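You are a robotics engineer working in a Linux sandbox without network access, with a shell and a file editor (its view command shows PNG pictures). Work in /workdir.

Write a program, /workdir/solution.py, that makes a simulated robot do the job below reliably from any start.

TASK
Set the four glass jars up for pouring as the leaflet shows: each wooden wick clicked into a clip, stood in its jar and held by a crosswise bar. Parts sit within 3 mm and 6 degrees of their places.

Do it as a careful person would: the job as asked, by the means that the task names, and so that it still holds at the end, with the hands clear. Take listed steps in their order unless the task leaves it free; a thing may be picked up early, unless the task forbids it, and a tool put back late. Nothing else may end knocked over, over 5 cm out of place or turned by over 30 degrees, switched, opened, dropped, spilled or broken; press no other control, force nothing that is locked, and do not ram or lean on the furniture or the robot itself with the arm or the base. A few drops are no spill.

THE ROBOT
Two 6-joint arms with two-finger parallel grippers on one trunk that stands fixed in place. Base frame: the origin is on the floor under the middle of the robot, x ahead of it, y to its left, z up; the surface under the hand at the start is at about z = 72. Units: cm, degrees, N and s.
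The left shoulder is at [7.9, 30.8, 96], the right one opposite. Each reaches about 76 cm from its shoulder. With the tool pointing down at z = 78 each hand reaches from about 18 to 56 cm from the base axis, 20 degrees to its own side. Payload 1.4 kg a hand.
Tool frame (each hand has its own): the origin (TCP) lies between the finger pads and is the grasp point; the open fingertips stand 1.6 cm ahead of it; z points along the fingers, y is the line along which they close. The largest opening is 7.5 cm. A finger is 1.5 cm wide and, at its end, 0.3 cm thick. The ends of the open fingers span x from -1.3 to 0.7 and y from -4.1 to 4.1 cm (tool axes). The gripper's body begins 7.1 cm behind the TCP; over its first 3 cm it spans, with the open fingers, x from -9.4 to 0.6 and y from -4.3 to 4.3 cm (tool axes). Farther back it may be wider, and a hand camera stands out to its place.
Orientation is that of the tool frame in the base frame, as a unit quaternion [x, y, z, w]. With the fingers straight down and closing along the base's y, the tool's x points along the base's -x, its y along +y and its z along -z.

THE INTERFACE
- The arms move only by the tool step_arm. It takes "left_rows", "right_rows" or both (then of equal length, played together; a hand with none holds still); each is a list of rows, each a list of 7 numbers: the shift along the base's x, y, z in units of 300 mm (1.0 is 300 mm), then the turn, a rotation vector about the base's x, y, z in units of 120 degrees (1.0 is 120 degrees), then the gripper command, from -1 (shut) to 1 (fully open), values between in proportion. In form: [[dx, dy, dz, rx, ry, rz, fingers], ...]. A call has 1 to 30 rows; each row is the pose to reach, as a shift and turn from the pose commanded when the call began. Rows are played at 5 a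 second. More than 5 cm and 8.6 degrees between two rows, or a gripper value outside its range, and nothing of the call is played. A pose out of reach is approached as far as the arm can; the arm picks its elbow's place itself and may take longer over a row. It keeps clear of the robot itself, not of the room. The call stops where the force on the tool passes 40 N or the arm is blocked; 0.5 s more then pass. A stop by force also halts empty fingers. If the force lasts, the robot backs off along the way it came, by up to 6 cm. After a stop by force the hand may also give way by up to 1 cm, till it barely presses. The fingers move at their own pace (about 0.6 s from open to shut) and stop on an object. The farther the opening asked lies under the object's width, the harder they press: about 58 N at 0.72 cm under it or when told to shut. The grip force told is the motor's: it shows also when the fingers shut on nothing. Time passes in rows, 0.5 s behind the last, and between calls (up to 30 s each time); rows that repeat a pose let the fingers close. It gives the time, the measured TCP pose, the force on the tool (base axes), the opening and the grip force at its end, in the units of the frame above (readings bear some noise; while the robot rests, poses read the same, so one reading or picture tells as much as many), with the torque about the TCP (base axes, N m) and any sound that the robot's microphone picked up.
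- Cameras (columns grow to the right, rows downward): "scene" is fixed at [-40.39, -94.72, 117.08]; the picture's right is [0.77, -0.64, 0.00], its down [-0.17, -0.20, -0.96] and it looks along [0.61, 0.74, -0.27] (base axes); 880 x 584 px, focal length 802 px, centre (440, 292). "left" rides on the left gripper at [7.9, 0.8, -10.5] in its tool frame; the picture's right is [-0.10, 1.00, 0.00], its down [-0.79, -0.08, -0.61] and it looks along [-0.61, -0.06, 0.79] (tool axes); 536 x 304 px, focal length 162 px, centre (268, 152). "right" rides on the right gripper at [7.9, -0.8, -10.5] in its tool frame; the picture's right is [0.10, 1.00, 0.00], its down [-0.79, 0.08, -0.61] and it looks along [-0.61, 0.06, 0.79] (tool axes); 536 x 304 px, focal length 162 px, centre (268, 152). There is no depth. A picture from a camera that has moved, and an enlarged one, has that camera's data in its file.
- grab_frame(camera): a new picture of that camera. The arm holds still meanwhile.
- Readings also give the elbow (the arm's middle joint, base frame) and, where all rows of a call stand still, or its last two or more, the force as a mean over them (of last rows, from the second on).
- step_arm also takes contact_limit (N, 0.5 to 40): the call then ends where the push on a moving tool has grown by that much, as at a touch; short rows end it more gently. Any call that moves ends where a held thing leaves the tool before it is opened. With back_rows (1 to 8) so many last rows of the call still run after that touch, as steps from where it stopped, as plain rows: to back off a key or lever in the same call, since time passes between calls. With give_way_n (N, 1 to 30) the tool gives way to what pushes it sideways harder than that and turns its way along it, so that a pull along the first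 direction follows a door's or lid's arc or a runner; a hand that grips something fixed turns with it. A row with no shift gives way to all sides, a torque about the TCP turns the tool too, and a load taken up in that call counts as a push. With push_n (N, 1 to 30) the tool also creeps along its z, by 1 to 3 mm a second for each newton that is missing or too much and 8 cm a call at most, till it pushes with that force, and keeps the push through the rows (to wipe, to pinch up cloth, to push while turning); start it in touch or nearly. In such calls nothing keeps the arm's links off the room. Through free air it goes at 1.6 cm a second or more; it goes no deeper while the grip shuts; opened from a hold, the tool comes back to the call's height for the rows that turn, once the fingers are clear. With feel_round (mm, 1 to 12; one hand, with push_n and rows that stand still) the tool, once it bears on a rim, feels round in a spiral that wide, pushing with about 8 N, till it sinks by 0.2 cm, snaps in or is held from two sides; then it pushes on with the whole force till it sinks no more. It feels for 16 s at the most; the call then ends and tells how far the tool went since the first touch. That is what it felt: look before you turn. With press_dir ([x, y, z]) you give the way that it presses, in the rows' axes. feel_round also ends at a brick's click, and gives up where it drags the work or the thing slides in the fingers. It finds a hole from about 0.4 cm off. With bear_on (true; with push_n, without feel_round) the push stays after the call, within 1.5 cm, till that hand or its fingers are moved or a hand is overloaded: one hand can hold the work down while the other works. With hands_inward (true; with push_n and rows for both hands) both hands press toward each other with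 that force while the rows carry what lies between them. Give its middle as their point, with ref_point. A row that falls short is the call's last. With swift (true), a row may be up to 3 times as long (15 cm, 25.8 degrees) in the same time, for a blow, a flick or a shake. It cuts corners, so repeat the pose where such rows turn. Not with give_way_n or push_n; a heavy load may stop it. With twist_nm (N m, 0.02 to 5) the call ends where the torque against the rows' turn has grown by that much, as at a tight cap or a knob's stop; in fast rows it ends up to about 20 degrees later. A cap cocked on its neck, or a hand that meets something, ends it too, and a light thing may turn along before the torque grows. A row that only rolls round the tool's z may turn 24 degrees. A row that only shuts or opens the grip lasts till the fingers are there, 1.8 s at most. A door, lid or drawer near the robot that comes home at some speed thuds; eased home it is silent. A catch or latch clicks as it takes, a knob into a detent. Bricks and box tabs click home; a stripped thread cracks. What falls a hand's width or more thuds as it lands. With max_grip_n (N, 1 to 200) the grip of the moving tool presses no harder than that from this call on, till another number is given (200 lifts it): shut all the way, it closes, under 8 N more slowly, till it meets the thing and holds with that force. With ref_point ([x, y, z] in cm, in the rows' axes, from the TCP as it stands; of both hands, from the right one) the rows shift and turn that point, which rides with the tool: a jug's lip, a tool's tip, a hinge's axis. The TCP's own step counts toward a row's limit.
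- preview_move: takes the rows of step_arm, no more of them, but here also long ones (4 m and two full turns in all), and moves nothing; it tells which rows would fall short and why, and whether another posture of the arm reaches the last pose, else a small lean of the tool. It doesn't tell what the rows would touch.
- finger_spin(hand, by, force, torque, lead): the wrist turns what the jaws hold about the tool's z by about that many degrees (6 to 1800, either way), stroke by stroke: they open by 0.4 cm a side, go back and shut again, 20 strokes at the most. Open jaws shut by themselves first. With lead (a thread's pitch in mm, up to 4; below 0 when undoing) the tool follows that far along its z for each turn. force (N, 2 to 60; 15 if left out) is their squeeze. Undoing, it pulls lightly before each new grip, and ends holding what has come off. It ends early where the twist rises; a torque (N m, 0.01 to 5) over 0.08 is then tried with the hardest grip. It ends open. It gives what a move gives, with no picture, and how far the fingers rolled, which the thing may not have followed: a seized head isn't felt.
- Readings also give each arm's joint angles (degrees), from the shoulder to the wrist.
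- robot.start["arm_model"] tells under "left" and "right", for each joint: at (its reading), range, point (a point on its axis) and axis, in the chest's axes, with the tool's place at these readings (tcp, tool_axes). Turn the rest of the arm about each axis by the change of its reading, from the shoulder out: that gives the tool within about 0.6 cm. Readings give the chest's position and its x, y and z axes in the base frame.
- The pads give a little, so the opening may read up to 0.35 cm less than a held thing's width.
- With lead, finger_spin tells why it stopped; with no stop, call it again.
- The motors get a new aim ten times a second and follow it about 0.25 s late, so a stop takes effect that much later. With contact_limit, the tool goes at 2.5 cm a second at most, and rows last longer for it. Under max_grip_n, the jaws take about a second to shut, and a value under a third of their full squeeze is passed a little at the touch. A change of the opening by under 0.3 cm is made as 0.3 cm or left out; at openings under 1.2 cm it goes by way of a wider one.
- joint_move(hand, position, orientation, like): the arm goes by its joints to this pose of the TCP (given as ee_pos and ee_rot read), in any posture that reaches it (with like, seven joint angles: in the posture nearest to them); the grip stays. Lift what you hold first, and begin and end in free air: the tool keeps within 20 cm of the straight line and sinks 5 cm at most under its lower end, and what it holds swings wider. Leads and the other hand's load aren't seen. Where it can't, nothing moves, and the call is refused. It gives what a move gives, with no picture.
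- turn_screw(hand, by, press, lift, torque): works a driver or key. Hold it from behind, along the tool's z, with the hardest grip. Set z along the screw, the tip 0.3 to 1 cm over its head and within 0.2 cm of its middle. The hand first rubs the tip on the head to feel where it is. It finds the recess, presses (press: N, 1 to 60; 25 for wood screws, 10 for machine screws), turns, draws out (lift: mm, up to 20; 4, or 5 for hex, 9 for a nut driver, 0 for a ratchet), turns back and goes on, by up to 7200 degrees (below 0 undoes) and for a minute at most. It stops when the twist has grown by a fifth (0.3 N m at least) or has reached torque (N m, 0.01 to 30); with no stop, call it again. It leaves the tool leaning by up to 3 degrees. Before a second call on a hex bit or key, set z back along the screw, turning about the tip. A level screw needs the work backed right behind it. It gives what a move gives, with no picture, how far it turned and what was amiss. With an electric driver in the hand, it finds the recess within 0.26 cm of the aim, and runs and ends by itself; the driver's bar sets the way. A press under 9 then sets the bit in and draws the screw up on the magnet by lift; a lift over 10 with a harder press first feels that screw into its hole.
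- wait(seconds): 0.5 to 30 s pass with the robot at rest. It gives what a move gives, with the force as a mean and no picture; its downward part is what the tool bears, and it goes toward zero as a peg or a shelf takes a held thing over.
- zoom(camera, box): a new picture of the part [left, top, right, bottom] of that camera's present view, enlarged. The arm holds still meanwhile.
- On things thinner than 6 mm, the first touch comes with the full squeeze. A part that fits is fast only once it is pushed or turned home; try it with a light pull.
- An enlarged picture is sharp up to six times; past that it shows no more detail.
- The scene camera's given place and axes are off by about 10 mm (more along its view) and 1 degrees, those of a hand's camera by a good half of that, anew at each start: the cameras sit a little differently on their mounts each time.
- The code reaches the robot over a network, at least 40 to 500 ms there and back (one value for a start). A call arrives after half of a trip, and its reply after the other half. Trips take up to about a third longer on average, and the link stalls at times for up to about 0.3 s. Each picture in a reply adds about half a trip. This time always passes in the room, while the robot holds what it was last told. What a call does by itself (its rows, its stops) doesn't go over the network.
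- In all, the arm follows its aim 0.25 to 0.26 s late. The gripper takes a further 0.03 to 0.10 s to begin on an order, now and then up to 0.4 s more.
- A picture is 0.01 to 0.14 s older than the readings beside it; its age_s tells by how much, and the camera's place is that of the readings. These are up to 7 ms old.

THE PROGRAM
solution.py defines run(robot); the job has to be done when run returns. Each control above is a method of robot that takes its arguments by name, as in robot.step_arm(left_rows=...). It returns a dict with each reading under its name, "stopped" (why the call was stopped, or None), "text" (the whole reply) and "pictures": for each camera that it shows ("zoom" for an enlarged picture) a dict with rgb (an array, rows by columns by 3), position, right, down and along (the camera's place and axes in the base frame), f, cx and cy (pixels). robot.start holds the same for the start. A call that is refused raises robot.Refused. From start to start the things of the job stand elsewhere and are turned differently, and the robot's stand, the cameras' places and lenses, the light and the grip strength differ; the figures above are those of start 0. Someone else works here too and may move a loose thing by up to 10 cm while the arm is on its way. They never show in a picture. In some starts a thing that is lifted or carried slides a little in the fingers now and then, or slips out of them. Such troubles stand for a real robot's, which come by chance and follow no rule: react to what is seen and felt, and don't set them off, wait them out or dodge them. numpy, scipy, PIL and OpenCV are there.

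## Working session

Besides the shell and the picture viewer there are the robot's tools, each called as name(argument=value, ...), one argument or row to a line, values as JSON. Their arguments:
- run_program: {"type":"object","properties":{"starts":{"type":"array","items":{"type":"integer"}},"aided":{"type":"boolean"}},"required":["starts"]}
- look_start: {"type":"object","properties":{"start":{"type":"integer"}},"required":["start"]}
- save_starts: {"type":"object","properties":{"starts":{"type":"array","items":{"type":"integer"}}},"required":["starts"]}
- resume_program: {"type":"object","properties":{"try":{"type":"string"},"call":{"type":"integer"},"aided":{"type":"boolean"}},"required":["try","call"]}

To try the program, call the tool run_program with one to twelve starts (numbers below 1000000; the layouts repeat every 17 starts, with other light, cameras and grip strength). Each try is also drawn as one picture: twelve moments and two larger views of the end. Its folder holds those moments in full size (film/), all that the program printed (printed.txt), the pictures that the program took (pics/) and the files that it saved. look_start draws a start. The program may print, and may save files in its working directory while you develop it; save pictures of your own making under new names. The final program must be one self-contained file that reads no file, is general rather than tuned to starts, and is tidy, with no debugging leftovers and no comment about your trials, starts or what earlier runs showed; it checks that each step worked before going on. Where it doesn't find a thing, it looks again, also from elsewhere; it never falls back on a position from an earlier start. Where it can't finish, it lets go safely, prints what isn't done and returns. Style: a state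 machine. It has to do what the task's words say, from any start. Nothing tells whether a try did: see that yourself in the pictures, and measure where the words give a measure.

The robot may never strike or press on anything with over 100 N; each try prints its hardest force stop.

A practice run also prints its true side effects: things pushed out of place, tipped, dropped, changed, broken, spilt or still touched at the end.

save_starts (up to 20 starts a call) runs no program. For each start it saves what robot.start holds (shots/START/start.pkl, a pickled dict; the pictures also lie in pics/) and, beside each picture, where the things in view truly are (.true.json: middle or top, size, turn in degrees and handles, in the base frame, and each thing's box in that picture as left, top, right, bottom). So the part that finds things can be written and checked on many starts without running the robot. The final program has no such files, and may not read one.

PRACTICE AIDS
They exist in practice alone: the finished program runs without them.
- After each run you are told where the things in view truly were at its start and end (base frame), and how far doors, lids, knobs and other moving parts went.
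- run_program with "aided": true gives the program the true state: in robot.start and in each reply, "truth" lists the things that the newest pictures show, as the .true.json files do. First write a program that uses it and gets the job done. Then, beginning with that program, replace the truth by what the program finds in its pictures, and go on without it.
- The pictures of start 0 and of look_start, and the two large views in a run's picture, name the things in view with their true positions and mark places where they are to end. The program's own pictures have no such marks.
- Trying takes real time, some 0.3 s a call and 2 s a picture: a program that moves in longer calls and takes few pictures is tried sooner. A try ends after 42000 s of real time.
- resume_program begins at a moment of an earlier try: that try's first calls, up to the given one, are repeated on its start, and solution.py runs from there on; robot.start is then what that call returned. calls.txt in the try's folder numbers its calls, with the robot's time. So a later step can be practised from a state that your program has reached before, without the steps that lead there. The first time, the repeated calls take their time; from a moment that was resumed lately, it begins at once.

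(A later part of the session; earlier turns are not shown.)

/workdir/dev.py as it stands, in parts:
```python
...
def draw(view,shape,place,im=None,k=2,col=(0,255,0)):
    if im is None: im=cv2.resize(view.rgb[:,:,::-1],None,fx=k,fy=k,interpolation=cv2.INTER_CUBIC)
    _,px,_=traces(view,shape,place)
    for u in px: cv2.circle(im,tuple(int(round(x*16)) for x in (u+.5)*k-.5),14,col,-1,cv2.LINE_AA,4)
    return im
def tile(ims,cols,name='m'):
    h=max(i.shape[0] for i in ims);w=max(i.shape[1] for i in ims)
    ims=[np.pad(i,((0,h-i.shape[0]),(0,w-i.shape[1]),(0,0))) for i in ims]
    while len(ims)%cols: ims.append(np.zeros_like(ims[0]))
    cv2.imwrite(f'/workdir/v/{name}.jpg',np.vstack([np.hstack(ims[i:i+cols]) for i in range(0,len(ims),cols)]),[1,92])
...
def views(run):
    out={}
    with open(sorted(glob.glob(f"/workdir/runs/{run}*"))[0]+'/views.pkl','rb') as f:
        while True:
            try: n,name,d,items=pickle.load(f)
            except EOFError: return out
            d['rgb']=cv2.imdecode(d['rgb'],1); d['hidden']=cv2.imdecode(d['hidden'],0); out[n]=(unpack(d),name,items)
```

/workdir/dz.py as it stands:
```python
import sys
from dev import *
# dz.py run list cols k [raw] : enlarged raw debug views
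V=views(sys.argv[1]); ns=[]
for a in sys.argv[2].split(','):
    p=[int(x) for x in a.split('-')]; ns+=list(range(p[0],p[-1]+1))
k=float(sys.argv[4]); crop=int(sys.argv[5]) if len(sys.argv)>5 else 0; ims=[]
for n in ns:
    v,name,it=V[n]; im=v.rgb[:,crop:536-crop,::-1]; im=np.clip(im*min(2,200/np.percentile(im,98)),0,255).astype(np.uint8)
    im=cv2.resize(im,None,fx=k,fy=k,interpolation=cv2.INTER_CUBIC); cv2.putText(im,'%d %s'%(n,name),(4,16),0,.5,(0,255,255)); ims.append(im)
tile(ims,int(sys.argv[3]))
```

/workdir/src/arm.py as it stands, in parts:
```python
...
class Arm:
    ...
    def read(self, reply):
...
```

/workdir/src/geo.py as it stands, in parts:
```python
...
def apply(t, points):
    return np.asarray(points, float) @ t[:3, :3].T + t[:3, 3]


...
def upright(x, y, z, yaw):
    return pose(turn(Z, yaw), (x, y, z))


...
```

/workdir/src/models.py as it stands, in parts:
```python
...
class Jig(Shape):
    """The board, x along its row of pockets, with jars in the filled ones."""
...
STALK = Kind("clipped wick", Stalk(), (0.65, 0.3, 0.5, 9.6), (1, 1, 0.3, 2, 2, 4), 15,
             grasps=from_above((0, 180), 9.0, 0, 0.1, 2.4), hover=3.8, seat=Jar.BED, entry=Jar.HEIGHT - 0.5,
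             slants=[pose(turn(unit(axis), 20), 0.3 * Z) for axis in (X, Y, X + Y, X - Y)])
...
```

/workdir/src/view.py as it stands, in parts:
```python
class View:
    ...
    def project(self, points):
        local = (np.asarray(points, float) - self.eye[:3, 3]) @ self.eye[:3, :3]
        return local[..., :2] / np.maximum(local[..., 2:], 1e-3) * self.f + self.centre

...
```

```bash
cd /workdir && ls runs/023_start0 | grep -v '^d[0-9]' ; grep -n "TROUBLE\|==" runs/023_start0/dbg.txt | tail -50; L=$(grep -n TROUBLE runs/023_start0/dbg.txt | head -1 | cut -d: -f1); sed -n "$((L-42)),$((L+2))p" runs/023_start0/dbg.txt | cut -c1-200
```

```text
calls.txt
dbg.txt
film
film.png
pics
printed.txt
solution.py
views.pkl
796:[261 c542] == deliver 617.9
799:[262 c543] == install 617.9
825:[271 c563] == inspect 643.2
833:[274 c566] == choose 643.2
835:[274 c566] == fetch 643.2
850:[278 c575] == deliver 658.0
853:[279 c576] == install 658.0
878:[288 c595] == inspect 683.2
886:[291 c598] == choose 683.2
888:[291 c598] == fetch 683.2
905:[295 c608] == deliver 698.8
909:[296 c609] == set_down 698.8
924:[302 c621] == choose 712.5
926:[302 c621] == fetch 712.5
943:[306 c631] == deliver 730.0
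946:[307 c632] == install 730.0
973:[316 c652] TROUBLE the bar does not go down to its place
974:[316 c652] == recover 756.7
977:[317 c655] == resume 760.9
978:[317 c655] == deliver 760.9
981:[318 c656] == install 760.9
1022:[330 c687] TROUBLE the bar does not go down to its place
1023:[330 c687] == recover 798.3
1026:[331 c690] == resume 802.6
1027:[331 c690] == deliver 802.6
1031:[332 c691] == set_down 802.6
1046:[338 c703] == choose 820.2
1048:[338 c703] == fetch 820.2
1060:[341 c710] == deliver 830.0
1063:[342 c711] == install 830.0
1114:[355 c751] TROUBLE the bar does not go down to its place
1115:[355 c751] == recover 884.0
1118:[356 c754] == resume 888.1
1119:[356 c754] == deliver 888.1
1122:[357 c755] == install 888.1
1171:[369 c795] == inspect 936.9
1178:[372 c798] == choose 936.9
1180:[372 c798] == fetch 936.9
1197:[376 c808] == deliver 952.8
1200:[377 c809] == install 952.8
1231:[387 c832] TROUBLE the bar does not go down to its place
1232:[387 c832] == recover 980.7
1235:[388 c835] == resume 984.7
1236:[388 c835] == deliver 984.7
1239:[389 c836] == install 984.7
1261:[397 c853] == inspect 1003.4
1269:[400 c856] == choose 1003.4
1270:[400 c856] == review 1003.4
1327:[418 c877] == choose 1014.4
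1328:[418 c877] == finish 1014.4
[303 c624] anchor left mat 0.69 186 [ 0.15  0.02 -0.55  0.86  0.13  0.22] fix [-1.11 -0.02  0.14 -0.75  0.21  1.66]
[303 c625]   flatten 0.76 0.75 [ 32.69 -11.21  72.89  -0.59   0.42   0.33] [ 32.77 -11.21  72.8   -0.01   0.02   0.51]
[304 c625] find bar 0.75 165 [-0.01 -0.09  0.    0.   -0.04 -0.04] at [ 32.77 -11.21  72.8   -0.01   0.02   0.51]
[304 c626]   miss [-0.05  0.58  0.25 -0.5   0.02  0.13] [ 1. -1.  1. -1. -1.  1.] [-0.01  0.09 -0.57] [ 2.9 -4.7 -0.8]
[304 c627]   flatten 0.71 0.76 [ 32.59 -11.17  72.87  -0.8    0.58   0.22] [ 32.66 -11.17  72.8    0.16   0.08   0.39]
[305 c627] find bar 0.76 165 [-0.1   0.04 -0.01  0.17  0.05 -0.12] at [ 32.66 -11.17  72.8    0.16   0.08   0.39]
[305 c628]   miss [-0.11 -0.72  0.41 -0.24 -0.02 -0.2 ] [ 1.  1.  1. -1.  0. -1.] [ 0.13 -0.03  0.42] [-2.2  4.2  0.5]
[305 c629]   flatten 0.68 0.6 [ 32.69 -11.21  72.69   0.07   0.13   0.23] [ 32.63 -11.19  72.79   0.13  -0.17   0.44]
[306 c629] find bar 0.68 167 [ 0.03 -0.04 -0.1  -0.09  0.05 -0.16] at [ 32.69 -11.21  72.69   0.07   0.13   0.23]
[306 c629] steer 0.11 [0.11 0.01]
[306 c629] grasp error [ 0.1   0.01  0.52 -0.31 -0.32  0.08]
[306 c631]   miss [-0.    0.25 -0.01  0.26 -0.03 -0.01] [ 0. -1. -1.  1.  0.  0.] [-0.1   0.15 -0.21] [ 0.2 -1.1 -0.4]
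[306 c631] == deliver 730.0
[307 c632] load bar 0.75 108 [ 0.01 -0.   -0.01  0.42 -0.06  0.17] in hand [ 0.28 -0.    0.47 -0.46  0.25 -0.02] width 2.1
[307 c632] seating 0.02
[307 c632] == install 730.0
[307 c632] travel left [ 42.77   8.96  86.71  -2.17 -19.72  -4.97] height 88.11 q [30. 30. 91. 40. 97. 22.]
[307 c633]   miss [ 0.01 -0.13  0.11 -0.09 -0.22 -0.12] [-1.  1.  1. -1. -1. -1.] [-0.04 -0.05  0.05] [-2.1  1.9 -1.2]
[308 c634] anchor left jig 0.73 254 [-0.04 -0.1   0.45 -0.45 -0.03 -0.24] fix [-0.97 -0.   -0.41  0.09  0.61  1.81]
[309 c635] load bar 0.72 108 [-0.   -0.   -0.01 -0.14  0.04  0.08] in hand [ 0.28 -0.    0.48 -0.35  0.27 -0.14] width 2.1
[309 c636]   miss [ 0.    0.21 -0.13  0.2   0.13  0.02] [ 1.  1.  1. -1.  1.  1.] [-0.03  0.06 -0.1 ] [ 1.2 -1.5 -0.3]
[310 c637] anchor left jig 0.72 268 [ 0.02  0.04  0.   -0.    0.01  0.01] fix [-1.01 -0.1   0.04 -0.17  0.17  1.7 ]
[310 c637] steer 0.11 [0.07 0.09]
[310 c638]   miss [-0.1  -1.56 -1.82 -1.12 -0.15 -0.04] [ 1.  1.  1. -1. -1.  0.] [ 1.65 -0.9   2.12] [ 1.3 -0.8  5.8]
[311 c639] anchor left jig 0.74 191 [ 0.05 -0.1   0.07 -0.02  0.34 -0.09] fix [-0.99 -0.06  0.04 -0.16  0.17  1.72]
[311 c639] steer 2.17 [ 1.87 -1.11]
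[311 c640]   trim [ 1.87 -1.11] [-0.    4.71] [-0.01 -0.24 -0.21  4.17  0.14  0.01] -1.42
[311 c641]   trim [ 0.38 -0.2 ] [0.   0.92] [-0.08 -0.06 -0.02  0.33 -0.03 -0.02] -1.22
[311 c642]   trim [ 0.29 -0.09] [0.09 0.64] [ 0.05 -0.02  0.    0.18  0.02  0.02] -1.02
[311 c643]   trim [ 0.21 -0.08] [0.   0.48] [ 0.02  0.01 -0.07  0.25 -0.01  0.01] -0.9
[312 c644] anchor left jig 0.73 261 [-0.09  0.05 -0.07  0.   -0.25 -0.06] fix [-0.94 -0.16  0.12  0.13 -0.04  1.71]
[312 c644] steer 0.06 [ 0.06 -0.01]
[312 c645]   miss [ 0.06 -2.04 -1.79 -4.15  0.09 -0.11] [ 1.  1.  1. -1.  1.  0.] [ 2.81 -1.63  2.81] [ 2.5 -1.4  6. ]
[313 c646] anchor left jig 0.7 153 [ 0.14 -0.06  0.12  0.08 -0.11  0.23] fix [-1.02 -0.11  0.04 -0.11  0.06  1.61]
[313 c646] steer 2.73 [ 2.38 -1.35]
[313 c647]   trim [ 2.38 -1.35] [0.   6.62] [-0.08 -0.87 -0.14  5.15  0.04  0.01] -0.7
[313 c648]   trim [ 0.56 -0.21] [0.12 1.37] [ 0.08 -0.11 -0.02  1.31  0.04  0.03] -0.67
[314 c649] anchor left jig 0.74 228 [-0.09  0.06 -0.13 -0.14  0.45 -0.22] fix [-0.89 -0.17  0.16 -0.14  0.28  1.76]
[314 c649] steer 0.07 [-0.04  0.06]
[315 c651] anchor left jig 0.69 164 [ 0.07 -0.14  0.23 -0.11 -0.57  0.04] fix [-0.98 -0.11  0.03  0.18 -0.12  1.68]
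[316 c652] load bar 0.69 107 [ 0.02 -0.01 -0.01 -0.14  0.04 -0.02] in hand [ 0.27 -0.01  0.5  -0.21  0.3  -0.19] width 2.1
[316 c652] landed [ 3.23 -1.97  3.24 -3.69 -5.98 -0.11] [-4.6  1.8 10.5]
[316 c652] TROUBLE the bar does not go down to its place
[316 c652] == recover 756.7
[316 c654]   miss [-0.08 -0.27  0.3  -0.2  -0.03 -0.09] [ 0. -1. -1.  1.  0.  0.] [-0.    0.08  0.08] [-0.3 -0.2 -0.2]
```

```bash
cd /workdir && grep -n "RESULT" runs/023_start0/dbg.txt | cut -c1-150; sed -n "1200,1262p" runs/023_start0/dbg.txt | cut -c1-170 | grep -v trim; python3 dz.py 023_start0 308-311,313,316 3 1.1 0
```

```text
91:[30 c57] RESULT jar 3 [-0.11  0.02  0.04] 0.56 0
140:[49 c90] RESULT jar 2 [-0.02  0.05  0.02] 0.08 0
188:[68 c124] RESULT jar 1 [ 0.09 -0.06 -0.05] 1.11 0
233:[86 c156] RESULT jar 0 [-0.05  0.05  0.02] 0.39 0
388:[136 c257] RESULT clipped wick 0 [ 0.1 -0.   0. ] 0.24 0.5
539:[183 c361] RESULT clipped wick 1 [ 0.08 -0.03  0.  ] 0.1 0.25
669:[223 c455] RESULT clipped wick 2 [-0.09 -0.01 -0.  ] 0.13 -0.16
772:[256 c530] RESULT clipped wick 3 [-0.01  0.02  0.  ] 0.23 -0.36
829:[273 c565] RESULT bar 0 [-0.05  0.06  0.  ] 0.23 0.05
832:[274 c566] RESULT clipped wick 0 [-0.1   0.11  0.42] 1.59 -0.16
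882:[290 c597] RESULT bar 1 [-0.04  0.03 -0.  ] 0.2 -0.2
885:[291 c598] RESULT clipped wick 1 [ 0.05 -0.   -0.  ] 0.14 0.46
1175:[371 c797] RESULT bar 2 [-0.04  0.    0.  ] 0.21 -0.86
1177:[372 c798] RESULT clipped wick 2 [-0.09 -0.01 -0.  ] 0.13 -0.16
1265:[399 c855] RESULT bar 3 [-0.03 -0.01  0.01] 0.08 0.06
1268:[400 c856] RESULT clipped wick 3 [-0.01  0.02  0.  ] 0.23 -0.36
1278:[402 c860] RESULT clipped wick 0 [0.02 0.   0.  ] 0.26 0.06
1281:[403 c861] RESULT clipped wick 1 [ 0.06 -0.01  0.  ] 0.28 0.31
1284:[404 c862] RESULT clipped wick 2 [-0.09 -0.01 -0.  ] 0.13 -0.16
1287:[405 c863] RESULT clipped wick 3 [0.07 0.08 0.  ] 0.45 0.48
1290:[406 c864] RESULT bar 0 [-0.03  0.09 -0.  ] 0.26 -0.04
1293:[407 c865] RESULT bar 1 [ 0.01  0.02 -0.  ] 0.24 -0.17
1296:[408 c866] RESULT bar 2 [-0.04 -0.03 -0.  ] 0.23 -0.62
1299:[409 c867] RESULT bar 3 [-0.03 -0.03 -0.  ] 0.3 0.1
1305:[411 c870] RESULT clipped wick 0 [ 0.02 -0.02 -0.  ] 0.4 -0.02
1308:[412 c871] RESULT clipped wick 1 [ 0.06 -0.04  0.  ] 0.35 -0.27
1311:[413 c872] RESULT clipped wick 2 [-0.09 -0.01 -0.  ] 0.13 -0.16
1314:[414 c873] RESULT clipped wick 3 [0.11 0.04 0.  ] 0.08 0.82
1317:[415 c874] RESULT bar 0 [-0.07  0.08 -0.01] 0.23 0.06
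1320:[416 c875] RESULT bar 1 [-0.02  0.05 -0.  ] 0.15 -0.16
1323:[417 c876] RESULT bar 2 [-0.06 -0.   -0.  ] 0.17 -0.72
1326:[418 c877] RESULT bar 3 [-0.04 -0.02  0.  ] 0.08 0.1
[377 c809] == install 952.8
[377 c809] travel right [ 42.21   0.76  86.19  -1.1  -11.78  -4.52] height 86.39 q [39. 57. 47. 71. 97. 41.]
[377 c810]   miss [ 0.07 -0.56  0.21 -0.24 -0.37 -0.27] [ 1.  1. -1.  1.  1.  1.] [-0.02  0.18  0.37] [-9.3 -7.9 -1.9]
[378 c811] anchor right jig 0.74 235 [-0.42  1.1   0.01  0.12 -0.02 -0.19] fix [-0.83 -0.23  0.24 -3.28  1.11  1.58]
[379 c812] load bar 0.77 88 [-0.02  0.    0.03  0.14 -0.05  0.16] in hand [ 0.13  0.01 -0.07 -0.25 -0.12  0.31] width 2.13
[379 c813]   miss [ 0.13 -0.12 -0.1  -0.27  0.08 -0.19] [-1. -1.  1. -1.  1. -1.] [0.09 0.16 0.14] [5.9 4.6 1.1]
[380 c814] anchor right jig 0.75 232 [-0.01  0.05 -0.01 -0.06  0.11  0.02] fix [-1.25  0.87  0.24 -3.34  1.05  1.78]
[380 c814] steer 0.18 [0.09 0.15]
[381 c818] anchor right jig 0.75 233 [-0.02 -0.03 -0.03  0.04 -0.06 -0.01] fix [-1.26  0.92  0.23 -3.21  1.03  1.77]
[381 c818] steer 0.03 [-0.02  0.03]
[381 c819]   miss [ 0.09 -0.74  0.71 -0.65 -0.44  0.34] [-1.  1.  1. -1. -1.  1.] [-0.04  0.24  0.29] [ 0.3  0.2 -0.4]
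[382 c820] anchor right jig 0.76 211 [-0.    0.02  0.02 -0.05 -0.16  0.01] fix [-1.28  0.89  0.2  -3.28  1.04  1.78]
[382 c820] steer 0.29 [-0.03  0.29]
[383 c825] anchor right jig 0.77 209 [-0.04 -0.02 -0.03 -0.02 -0.03  0.11] fix [-1.28  0.9   0.22 -3.38  1.17  1.75]
[383 c825] steer 0.12 [-0.09 -0.08]
[384 c827] anchor right jig 0.77 212 [ 0.04 -0.01  0.04 -0.06 -0.03 -0.04] fix [-1.32  0.88  0.19 -3.41  1.18  1.64]
[384 c827] steer 0.07 [0.06 0.04]
[384 c828]   miss [-0.01 -0.42 -0.08 -0.2  -0.08 -0.12] [ 1.  1.  0. -1.  1. -1.] [0.17 0.14 0.37] [ 0.  -1.   0.4]
[385 c829] anchor right jig 0.76 208 [ 0.06 -0.07  0.02  0.06 -0.01 -0.06] fix [-1.28  0.87  0.22 -3.4   1.26  1.66]
[385 c829] steer 0.08 [ 0.04 -0.07]
[386 c831] anchor right jig 0.76 208 [ 0.    0.01  0.04  0.1   0.01 -0.07] fix [-1.21  0.8   0.24 -3.43  1.22  1.73]
[387 c832] load bar 0.72 89 [-0.01  0.01  0.01 -0.29  0.14 -0.04] in hand [ 0.14  0.02 -0.09  0.06  0.    0.28] width 2.13
[387 c832] landed [ 0.24  0.11  0.79  0.2  -0.34  0.  ] [-7.1 -5.8  4.4]
[387 c832] TROUBLE the bar does not go down to its place
[387 c832] == recover 980.7
[387 c834]   miss [-0.03  1.02 -0.22  0.4   0.02 -0.03] [ 0. -1. -1.  1.  0.  0.] [-0.19 -0.19 -0.72] [4.2 4.2 0.1]
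[388 c835] load bar 0.74 89 [ 0.   -0.01 -0.01  0.04  0.01 -0.15] in hand [ 0.14  0.   -0.08  0.05  0.02  0.43] width 2.13
[388 c835] == resume 984.7
[388 c835] == deliver 984.7
[389 c836] load bar 0.73 90 [ 0.01  0.   -0.   -0.04 -0.03  0.04] in hand [ 0.13  0.01 -0.07  0.08 -0.02  0.38] width 2.13
[389 c836] seating 0.09
[389 c836] == install 984.7
[389 c836] travel right [ 42.23   0.75  86.17  -0.94 -11.86  -4.57] height 86.84 q [38. 56. 49. 70. 97. 40.]
[389 c837]   miss [-0.04  0.6   0.39 -0.44 -0.01 -0.02] [ 1. -1.  1. -1.  0.  0.] [-0.05 -0.08 -0.65] [ 2.2  0.9 -1.2]
[390 c838] anchor right jig 0.76 231 [-0.03 -0.01 -0.1  -0.06 -0.06 -0.01] fix [-1.21  0.82  0.28 -3.48  1.15  1.82]
[391 c839] load bar 0.72 89 [-0.01 -0.    0.01 -0.01  0.04  0.01] in hand [ 0.14  0.01 -0.08  0.1   0.02  0.37] width 2.13
[391 c840]   miss [-0.05  0.27 -0.1  -0.03 -0.13  0.02] [ 0. -1.  1. -1. -1.  0.] [ 0.01  0.   -0.17] [6.7 6.1 0.2]
[392 c841] anchor right jig 0.76 230 [-0.02  0.03  0.02 -0.03  0.01  0.06] fix [-1.24  0.81  0.18 -3.49  1.24  1.82]
[392 c841] steer 0.04 [-0.02 -0.03]
[392 c842]   miss [ 0.03 -0.27 -0.39  0.14  0.1   0.04] [ 0.  1.  1. -1.  1.  0.] [0.16 0.12 0.38] [3.8 3.2 1.4]
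[393 c843] anchor right jig 0.76 208 [-0.   -0.    0.04 -0.04  0.16 -0.03] fix [-1.25  0.83  0.19 -3.47  1.25  1.75]
[393 c843] steer 0.21 [0.17 0.13]
[394 c845] anchor right jig 0.78 211 [-0.02 -0.02 -0.05  0.12 -0.11  0.03] fix [-1.25  0.83  0.23 -3.32  1.19  1.79]
[394 c845] steer 0.09 [-0.05 -0.07]
[394 c846]   miss [ 0.08 -0.25 -0.31  0.1  -0.03  0.  ] [ 0.  1.  1. -1.  0.  0.] [0.09 0.17 0.33] [5.4 3.2 0.8]
[395 c847] anchor right jig 0.75 204 [ 0.1  -0.03  0.04 -0.09  0.02 -0.11] fix [-1.27  0.81  0.18 -3.48  1.15  1.76]
[395 c847] steer 0.03 [-0.02 -0.02]
[396 c849] anchor right jig 0.78 197 [-0.04  0.04 -0.01  0.2  -0.1   0.06] fix [-1.17  0.78  0.23 -3.39  1.23  1.86]
[397 c850] load bar 0.7 88 [ 0.01  0.01 -0.   -0.03 -0.15  0.09] in hand [ 0.13  0.02 -0.08  0.09 -0.13  0.28] width 2.13
[397 c850] landed [-0.08 -0.02  0.05 -0.23  0.38  0.12] [-4.4 -1.8  3.7]
[397 c850] grounded [-0.04 -0.02]
[397 c853]   miss [-0.14  0.16  0.43  0.04 -0.09 -0.04] [ 0. -1. -1.  1.  0.  0.] [-0.13 -0.22 -0.31] [-2.8 -1.1 -1.9]
[397 c853] == inspect 1003.4
[398 c854] anchor right jig 0.75 233 [-0.08  0.04 -0.05 -0.23  0.28  0.08] fix [-1.21  0.82  0.21 -3.6   1.12  1.81]
```

View /workdir/v/m.jpg

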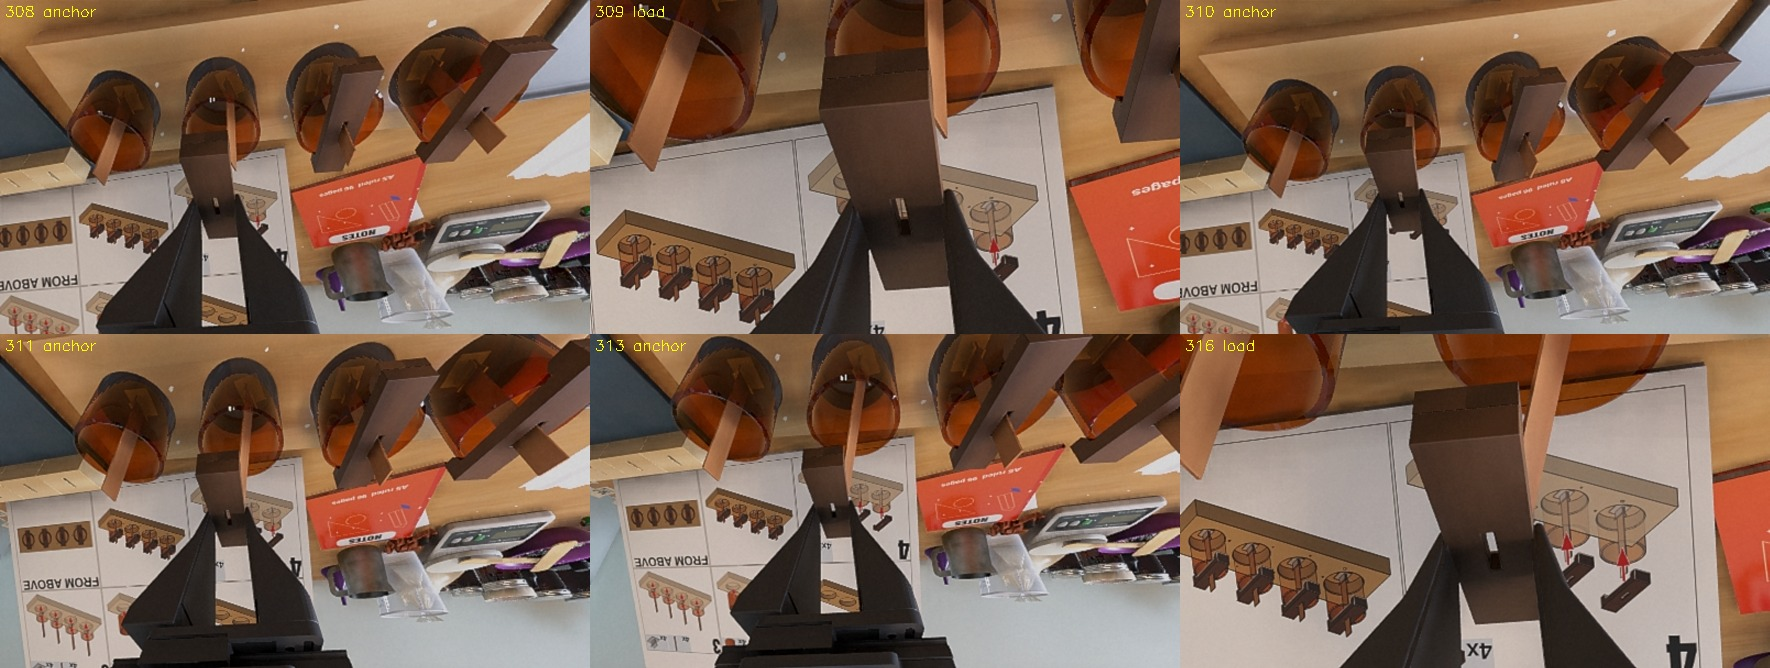

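```bash
cd /workdir && grep -n "anchor.*jig\|travel\|== " runs/023_start0/dbg.txt | sed -n '/\[22[2-4] /,/\[308 /p' | grep -v "anchor" | cut -c1-150;  python3 dz.py 023_start0 222,246,255,263,272,280,289,297,308 3 1.1 0
```

```text
670:[223 c455] == choose 516.3
672:[223 c455] == pull 516.3
673:[223 c455] travel right [ 48.1  -27.77  85.5    0.   -19.6    0.  ] height 85.5 q [ 2. 34. 90. 39. 90. -0.]
691:[229 c470] == deliver 535.9
695:[232 c473] == click 535.9
696:[232 c473] travel right [ 42.09 -27.8   85.18   0.28 -19.6    0.49] height 85.18 q [  3.  22. 108.  33.  90.   1.]
724:[239 c494] == deliver 559.5
729:[242 c497] == install 559.5
730:[242 c497] travel right [ 42.41   0.73  90.18  -1.62 -19.48  -4.8 ] height 87.04 q [ 41.  49.  53.  68. 103.  42.]
768:[254 c528] == inspect 597.5
773:[256 c530] == choose 597.5
775:[256 c530] == fetch 597.5
776:[256 c530] travel right [ 28.  -32.4  98.    0.    0.    0. ] height 86.21 q [ -7.   4. 101.  77.  89.  -9.]
778:[256 c531] travel left [ 26.72  -6.5   78.7  -19.58   0.25 -90.63] height 78.7 q [ 58.  38. 100.  26.  79. -33.]
796:[261 c542] == deliver 617.9
799:[262 c543] == install 617.9
800:[262 c543] travel left [ 44.19  25.27  86.09  -1.34 -20.37  -5.25] height 86.84 q [  7.  22. 106.  31.  90.  -0.]
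825:[271 c563] == inspect 643.2
833:[274 c566] == choose 643.2
835:[274 c566] == fetch 643.2
836:[274 c566] travel left [ 33.36 -16.97  79.45   0.09 -26.86  -0.03] height 85.45 q [ 62.  67.  43.  56. 114.  58.]
850:[278 c575] == deliver 658.0
853:[279 c576] == install 658.0
854:[279 c576] travel left [ 43.32  17.13  86.46  -2.59 -26.63  -5.32] height 87.58 q [ 20.  19. 110.  24.  96.  11.]
878:[288 c595] == inspect 683.2
886:[291 c598] == choose 683.2
888:[291 c598] == fetch 683.2
889:[291 c598] travel left [28.  32.4 98.   0.   0.   0. ] height 86.5 q [ -5.   2. 103.  76.  90.  -7.]
891:[291 c599] travel right [ 33.74 -22.38  79.55  -0.08  -2.96   0.  ] height 79.55 q [ 12.  29. 114.  37.  90.  10.]
905:[295 c608] == deliver 698.8
909:[296 c609] == set_down 698.8
910:[296 c609] travel right [ 33.1  -11.18  77.35   0.24  -3.21   0.44] height 77.26 q [ 30.  37. 105.  38.  90.  28.]
924:[302 c621] == choose 712.5
926:[302 c621] == fetch 712.5
927:[302 c621] travel right [ 28.  -32.4  98.    0.    0.    0. ] height 79.42 q [ -6.   4. 101.  79.  89.  -8.]
929:[302 c622] travel left [ 32.47 -11.12  79.5    0.18 -19.54   0.55] height 79.5 q [ 58.  55.  66.  49. 107.  55.]
943:[306 c631] == deliver 730.0
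946:[307 c632] == install 730.0
947:[307 c632] travel left [ 42.77   8.96  86.71  -2.17 -19.72  -4.97] height 88.11 q [30. 30. 91. 40. 97. 22.]
```

View /workdir/v/m.jpg

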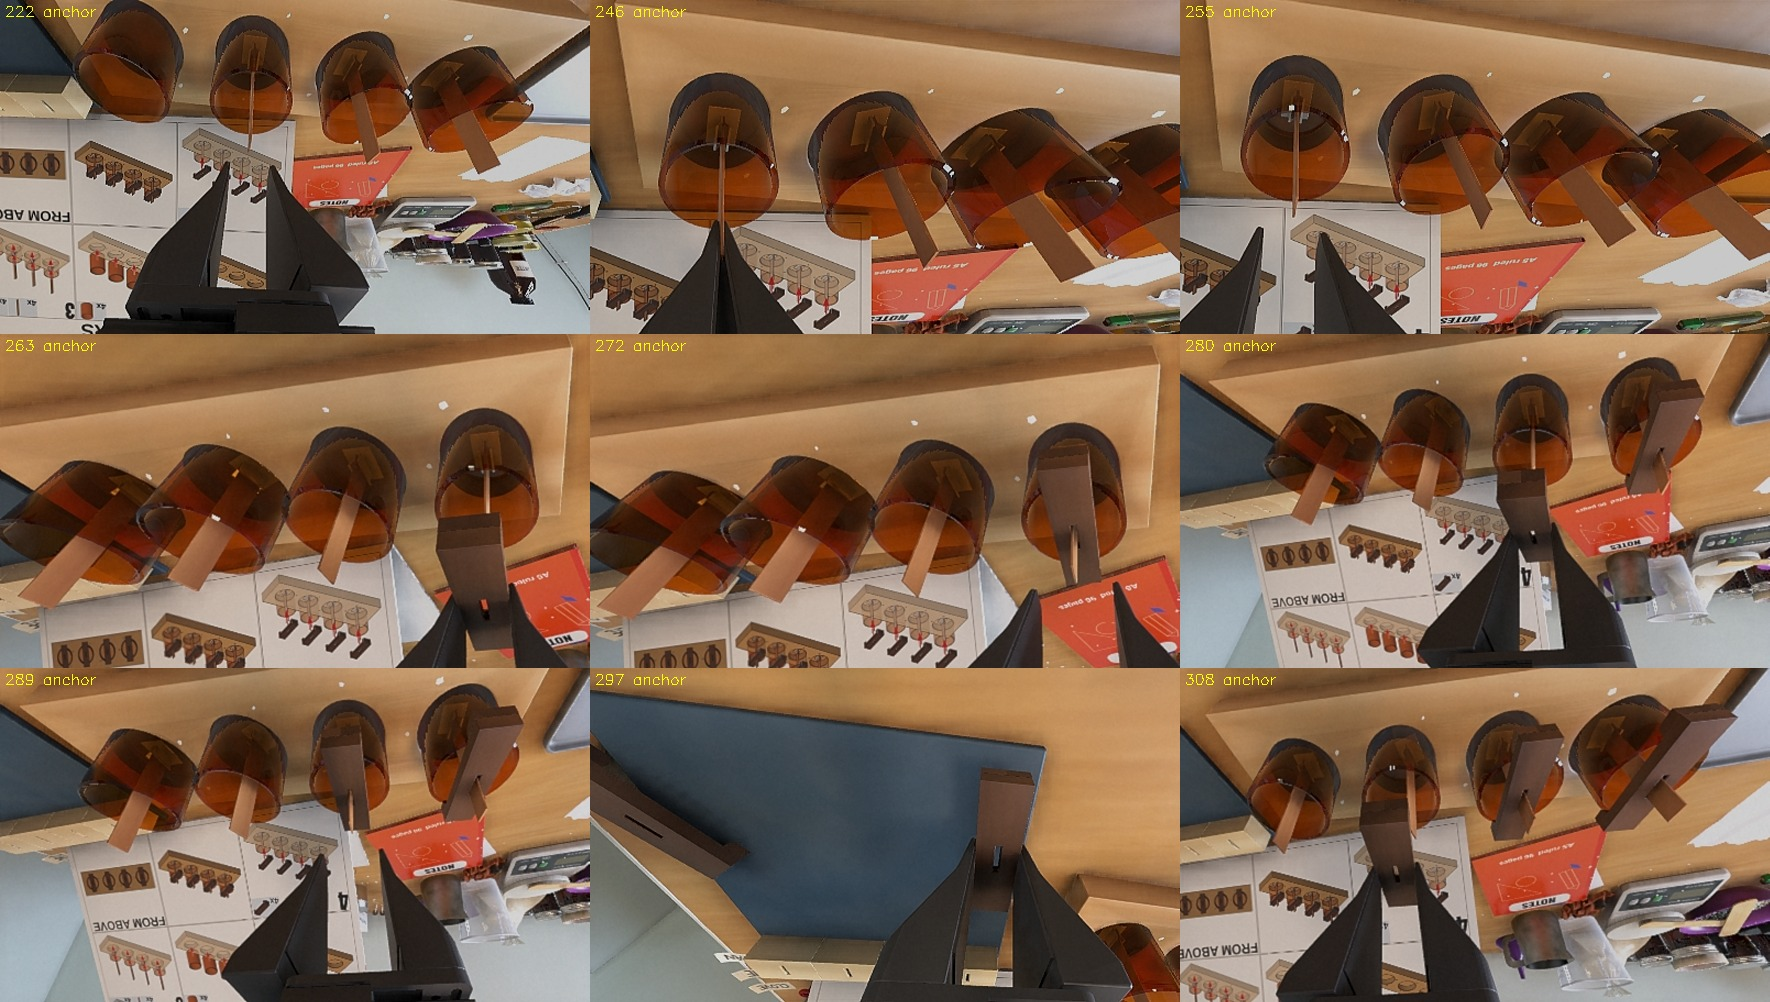

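```bash
cd /workdir && sed -n "836,858p" runs/023_start0/dbg.txt | cut -c1-170; sed -n 575,580p runs/023_start0/calls.txt | cut -c1-600
```

```text
[274 c566] travel left [ 33.36 -16.97  79.45   0.09 -26.86  -0.03] height 85.45 q [ 62.  67.  43.  56. 114.  58.]
[274 c567]   miss [-0.    0.31 -0.11  0.9  -0.32 -0.09] [ 1.  1.  1. -1.  1.  1.] [-0.27  0.33 -0.3 ] [-1.7  5.6 -0.1]
[275 c568] anchor left mat 0.7 192 [ 0.04  0.07 -0.65  0.62 -0.07  0.02] fix [-1.11 -0.2   0.19 -0.48  0.24  1.65]
[275 c569]   flatten 0.8 0.77 [ 33.78 -16.94  72.72   0.51  -0.07   0.06] [ 33.71 -16.93  72.8    0.06   0.07   0.03]
[276 c569] find bar 0.77 167 [-0.07  0.03 -0.01 -0.03  0.02  0.01] at [ 33.71 -16.93  72.8    0.06   0.07   0.03]
[276 c570]   miss [-0.03  1.21 -0.46  0.13 -0.12  0.08] [ 0. -1.  1. -1. -1.  1.] [-0.1   0.15 -0.89] [-1.1  0.7 -2. ]
[276 c571]   flatten 0.79 0.79 [ 33.8  -16.96  72.8    0.41  -0.13  -0.  ] [ 33.8  -16.96  72.8    0.11  -0.08  -0.02]
[277 c571] find bar 0.79 167 [ 0.08 -0.03  0.01  0.05 -0.14 -0.05] at [ 33.8  -16.96  72.8    0.11  -0.08  -0.02]
[277 c572]   miss [ 0.05 -0.23 -0.19  0.13 -0.2  -0.5 ] [ 0.  1.  1. -1.  1. -1.] [-0.03 -0.13  0.29] [ 0.2 -0.3 -0.3]
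[277 c573]   flatten 0.73 0.72 [ 33.73 -16.99  72.75   0.24  -0.05  -0.06] [ 33.68 -16.98  72.79   0.11   0.04  -0.06]
[278 c573] find bar 0.72 167 [-0.12 -0.02 -0.01  0.    0.12 -0.04] at [ 33.68 -16.98  72.79   0.11   0.04  -0.06]
[278 c573] steer 0.15 [ 0.09 -0.12]
[278 c573] grasp error [ 0.09 -0.11  0.3  -0.12 -0.08 -0.5 ]
[278 c575]   miss [-0.08  0.69 -0.21  0.37 -0.12 -0.11] [ 0. -1. -1.  1.  0.  0.] [-0.09  0.27 -0.56] [  3.5 -11.   -1.6]
[278 c575] == deliver 658.0
[279 c576] load bar 0.76 102 [ 0.05 -0.   -0.04  0.1  -0.25  0.42] in hand [ 0.19 -0.    0.28 -0.28 -0.16 -0.33] width 2.1
[279 c576] seating 0.09
[279 c576] == install 658.0
[279 c576] travel left [ 43.32  17.13  86.46  -2.59 -26.63  -5.32] height 87.58 q [ 20.  19. 110.  24.  96.  11.]
[279 c577]   miss [ 0.03  0.27  0.14 -0.06 -0.01 -0.01] [-1.  1.  1. -1. -1. -1.] [-0.1   0.01 -0.25] [ 2.8 -1.4  0. ]
[280 c578] anchor left jig 0.73 270 [ 0.02 -0.02  0.59 -0.41  0.1  -0.17] fix [-1.06 -0.13 -0.46  0.01  0.59  1.58]
[281 c579] load bar 0.77 102 [ 0.   -0.01 -0.01 -0.04  0.08 -0.13] in hand [ 0.2  -0.01  0.29 -0.18 -0.08 -0.24] width 2.1
[281 c580]   miss [-0.09  0.12  0.02  0.19  0.03  0.19] [ 1.  1.  1. -1.  1.  1.] [-0.09  0.09 -0.11] [-0.1  0.  -1.3]
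575 658.0 s step_arm
576 658.1 s zoom
577 664.8 s step_arm
578 664.9 s zoom
579 665.1 s zoom
580 666.8 s step_arm
```

```bash
cd /workdir && cat > ov.py <<'E'
import sys
from dev import *
# ov.py run list : crop round pocket k with nominal stalk overlay
V=views(sys.argv[1]); k=int(sys.argv[3]); ims=[]
for n in map(int,sys.argv[2].split(',')):
    v,name,it=V[n]; jig=it[0][1]; seat=jig@upright(Jig.POCKETS[k],0,Jig.FLOOR+.52,90)
    v.hidden[:]=0; im=draw(v,STALK.shape,seat,k=3); c=(v.project(apply(seat,5*Z))*3).astype(int)
    im=np.pad(im,((300,300),(300,300),(0,0)))[c[1]+50:c[1]+550,c[0]+100:c[0]+500].copy(); cv2.putText(im,str(n),(4,16),0,.6,(0,255,255)); ims.append(im)
tile(ims,4)
E
python3 ov.py 023_start0 222,255,263,272,280,289,308,310 2
```

```text
(no output)
```

View /workdir/v/m.jpg

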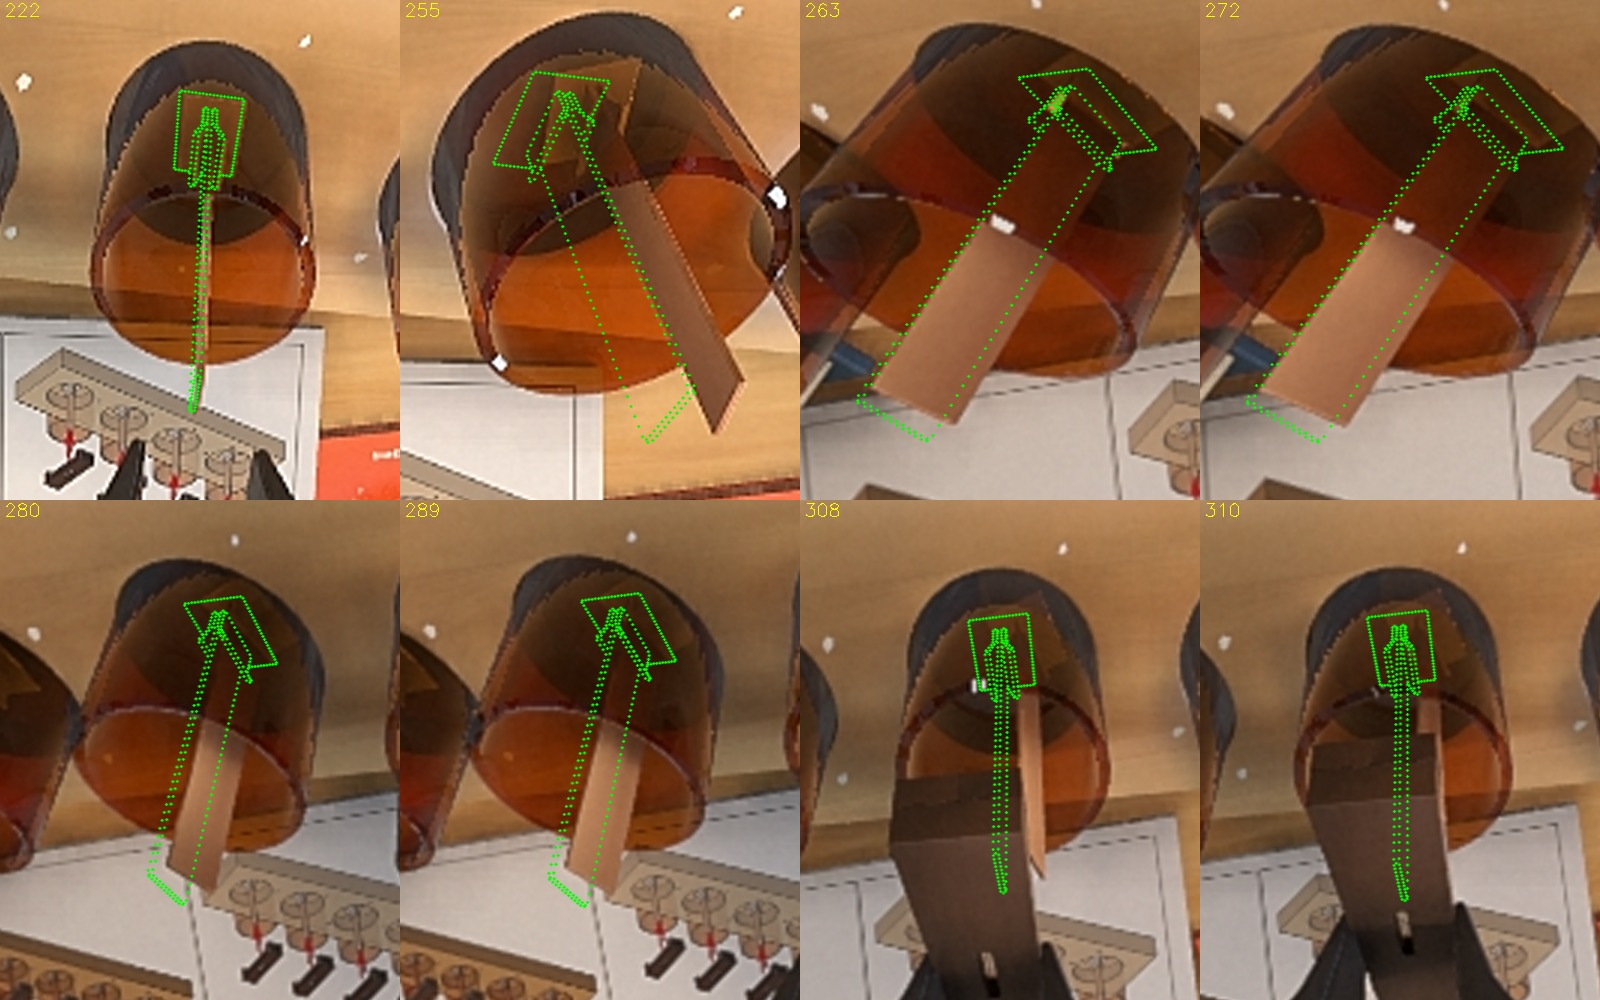

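```bash
cd /workdir && sed -n "655,678p;728,736p" runs/023_start0/dbg.txt | cut -c1-170; python3 ov.py 023_start0 222,224,225,233,243,245,246,255 2
```

```text
[218 c445] anchor right jig 0.75 277 [ 0.01 -0.01  0.03  0.06  0.12  0.  ] fix [-1.36  0.88  0.34 -3.15  0.75  1.85]
[218 c445] steer 0.13 [0.05 0.12]
[218 c446]   trim [0.05 0.12] [-0.05  0.23] [-0.03 -0.05  0.11  0.08 -0.    0.04] -1.44
[219 c447] anchor right jig 0.75 279 [-0.01  0.02 -0.01  0.    0.03  0.07] fix [-1.35  0.87  0.37 -3.1   0.63  1.89]
[219 c447] steer 0.07 [0.01 0.07]
[220 c449] anchor right jig 0.74 282 [ 0.04  0.01  0.05  0.13 -0.09 -0.07] fix [-1.36  0.89  0.37 -3.1   0.58  1.83]
[221 c450] load clipped wick 0.72 247 [ 0.01  0.   -0.01  0.01 -0.05 -0.02] in hand [-0.05  0.01 -0.04  0.09 -0.22  0.15] width 0.03
[221 c450] landed [ 0.01  0.09 -0.   -0.15 -0.08 -0.02] [-8.2 -9.4  2. ]
[221 c450] grounded [0.01 0.09]
[221 c453]   miss [ 0.19  0.32  0.2  -0.34  0.04  0.1 ] [ 0.  1. -1.  1.  0.  0.] [-0.11  0.13 -0.37] [-6.  -6.6 -3.3]
[221 c453] == inspect 516.3
[222 c454] anchor right jig 0.78 255 [ 0.25 -0.1  -0.1  -0.1   0.3   0.02] fix [-1.32  0.91  0.42 -3.22  0.58  1.91]
[222 c455]   flatten 0.73 0.7 [42.93  8.92 73.46 -0.11  0.5  -5.11] [42.89  8.92 73.55 -0.12  0.05 -5.11]
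[223 c455] find clipped wick 0.7 300 [-0.12 -0.17 -0.07 -0.12  0.2  -0.13] at [42.89  8.92 73.55 -0.12  0.05 -5.11]
[223 c455] RESULT clipped wick 2 [-0.09 -0.01 -0.  ] 0.13 -0.16
[223 c455] == choose 516.3
[223 c455] chosen 3 right wick 3.38 [ 48.1  -27.77  72.8    0.     0.     0.  ] lean 20.0
[223 c455] == pull 516.3
[223 c455] travel right [ 48.1  -27.77  85.5    0.   -19.6    0.  ] height 85.5 q [ 2. 34. 90. 39. 90. -0.]
[223 c456]   miss [ 0.02  0.3  -0.3  -0.23  0.61  0.56] [-1.  1. -1. -1. -1. -1.] [ 0.21 -0.11 -0.07] [ 4.6 -0.4  0.5]
[224 c457] anchor right mat 0.78 161 [ 0.04 -0.88  0.2  -0.6  -0.52 -0.31] fix [-1.07  0.81  0.32 -2.94  0.43  1.93]
[224 c458]   miss [ 0.14 -0.22 -0.33  0.29 -0.03  0.36] [ 1.  1.  1. -1. -1.  1.] [0.11 0.15 0.3 ] [0.4 0.4 0.9]
[225 c459] anchor right mat 0.78 161 [-0.02  0.15  0.02 -0.1  -0.15  0.14] fix [-1.03 -0.08  0.52 -3.44  1.1   2.03]
[225 c460]   miss [ 0.25  0.01 -0.02  0.07 -0.03 -0.32] [-1.  1.  1. -1. -1. -1.] [-0.03  0.17 -0.  ] [-1.9  0.4 -0.3]
[242 c497] seating 0.05
[242 c497] == install 559.5
[242 c497] travel right [ 42.41   0.73  90.18  -1.62 -19.48  -4.8 ] height 87.04 q [ 41.  49.  53.  68. 103.  42.]
[242 c498]   miss [ 0.08 -0.66  1.   -0.56 -0.5  -0.25] [ 1.  1. -1.  1.  1.  1.] [-0.22  0.08  0.08] [-1.7 -2.2 -1.7]
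[243 c499] anchor right jig 0.75 308 [-0.3   0.92 -0.   -0.28  0.31 -0.06] fix [-0.91 -0.04  0.38 -3.67  0.8   1.78]
[244 c500] load clipped wick 0.75 245 [-0.05  0.    0.05  0.06  0.13  0.06] in hand [ 0.1   0.01 -0.27  0.    0.08  0.11] width 0.03
[244 c501]   miss [ 0.03  0.41  0.44 -0.43 -0.05 -0.17] [-1. -1.  1. -1.  1. -1.] [-0.08 -0.02 -0.53] [ 1.2  0.7 -0.9]
[245 c502] anchor right jig 0.74 291 [-0.02 -0.01 -0.02 -0.11  0.09 -0.  ] fix [-1.2   0.88  0.37 -3.24  0.83  1.83]
[245 c502] steer 0.19 [-0.16 -0.09]
```

View /workdir/runs/023_start0/d224.jpg

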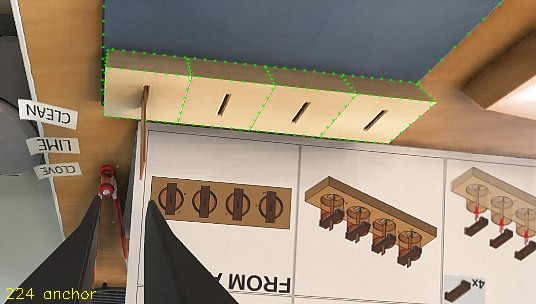

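```bash
cd /workdir && cat > st.py <<'E'
import sys,glob,re,numpy as np
# st.py run : score statistics and troubles
S={}
for d in sorted(sum([glob.glob(f'/workdir/runs/{r}*') for r in sys.argv[1:]],[])):
    try: L=open(d+'/dbg.txt').read().split('\n')
    except FileNotFoundError: continue
    state=''; tr=[]; n={}
    for i,l in enumerate(L):
        w=l.split()
        if len(w)<3: continue
        if w[2]=='==': state=w[3]; n[state]=n.get(state,0)+1
        if w[2]=='TROUBLE': tr.append(f'{i+1}{w[0]}] {state}: '+' '.join(w[3:])[:70])
        m=re.match(r'\[(\d+) c\d+\] (find|load|clip on|anchor \w+|scan|discover|calibrate) ([a-z ]+) ([\d.]+)',l)
        if m: S.setdefault((m[2].split()[0],m[3],state if m[2]=='find' else ''),[]).append((float(m[4]),d.split('start')[1]+':'+m[1]))
    print(d[14:],'search',n.get('search'),'set_down',n.get('set_down'),'calls',L[-2].split()[1]); [print('    ',t) for t in tr]
for k,v in sorted(S.items()):
    v.sort(); print(' '.join(k).ljust(32),len(v),'med %.2f'%v[len(v)//2][0],' '.join('%.2f@%s'%x for x in v[:5]))
E
python3 st.py 023
```

```text
023_start0 search 4 set_down 4 calls c878]
     973[316] install: the bar does not go down to its place
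     1022[330] install: the bar does not go down to its place
     1114[355] install: the bar does not go down to its place
     1231[387] install: the bar does not go down to its place
023_start1 search 4 set_down 4 calls c697]
023_start10 search 7 set_down 5 calls c860]
     859[276] click: a clip is not where it was
     1160[370] fetch: a bar is not where it was
023_start7 search 4 set_down 4 calls c716]
     330[114] click: the wick did not click
anchor jig                       461 med 0.74 0.51@1:113 0.56@10:185 0.59@10:121 0.60@10:349 0.61@10:322
anchor mat                       176 med 0.69 0.58@10:144 0.58@10:92 0.58@1:224 0.58@7:324 0.59@10:143
calibrate left                   4 med 0.74 0.71@1:0 0.74@0:0 0.74@10:0 0.78@7:0
calibrate right                  4 med 0.79 0.74@10:1 0.78@7:1 0.79@1:1 0.82@0:1
clip clipped wick                24 med 0.66 0.62@7:177 0.62@7:247 0.63@10:127 0.63@10:219 0.63@7:130
clip wick                        18 med 0.27 0.19@10:97 0.20@10:150 0.20@10:209 0.20@10:255 0.20@10:287
discover jig                     4 med 0.78 0.78@0:1 0.78@10:1 0.78@7:1 0.80@1:1
discover mat                     4 med 0.64 0.61@10:2 0.63@7:2 0.64@1:2 0.71@0:2
find bar fetch                   75 med 0.75 0.46@10:370 0.57@10:382 0.58@10:344 0.58@10:381 0.59@10:317
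find bar inspect                 16 med 0.73 0.64@10:396 0.69@0:273 0.70@1:264 0.70@7:275 0.71@1:340
find bar review                  32 med 0.72 0.61@0:409 0.61@1:350 0.62@10:429 0.63@7:350 0.64@1:349
find bar set_down                7 med 0.77 0.64@0:338 0.71@1:277 0.72@1:322 0.77@10:324 0.77@10:351
find clip click                  139 med 0.70 0.23@10:276 0.62@10:153 0.62@10:214 0.64@10:212 0.64@10:216
find clip fetch                  4 med 0.66 0.65@10:238 0.65@10:239 0.66@10:236 0.67@10:237
find clip set_down               1 med 0.66 0.66@10:247
find clipped wick fetch          30 med 0.73 0.66@7:173 0.67@7:127 0.67@7:215 0.68@10:122 0.68@7:126
find clipped wick inspect        32 med 0.61 0.37@0:372 0.45@1:341 0.47@0:400 0.48@7:276 0.48@7:323
find clipped wick review         32 med 0.60 0.29@0:404 0.29@0:413 0.54@7:343 0.55@1:354 0.57@0:411
find clipped wick set_down       9 med 0.75 0.66@10:120 0.68@10:184 0.73@1:160 0.74@7:213 0.75@7:124
find jar fetch                   44 med 0.81 0.69@7:20 0.75@7:61 0.76@1:59 0.76@7:81 0.77@0:20
find jar inspect                 16 med 0.80 0.72@10:48 0.73@0:68 0.76@0:49 0.77@10:67 0.77@1:88
load bar                         85 med 0.72 0.58@10:385 0.58@10:394 0.62@0:271 0.63@10:345 0.63@10:418
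load clip                        3 med 0.65 0.60@10:240 0.65@10:242 0.65@10:246
load clipped wick                112 med 0.72 0.59@10:307 0.59@10:311 0.62@10:218 0.62@10:220 0.62@10:227
load jar                         48 med 0.79 0.67@0:43 0.68@10:61 0.70@1:62 0.70@7:21 0.71@10:24
load wick                        54 med 0.72 0.59@10:213 0.62@10:154 0.62@10:98 0.63@10:96 0.64@7:104
scan bar                         21 med 0.73 0.63@1:9 0.65@10:283 0.65@10:283 0.67@10:9 0.69@10:9
scan clip                        17 med 0.68 0.60@10:10 0.63@10:10 0.64@1:10 0.65@10:10 0.65@10:10
scan jar                         40 med 0.84 0.77@1:17 0.77@7:17 0.82@1:55 0.82@1:74 0.82@7:17
```

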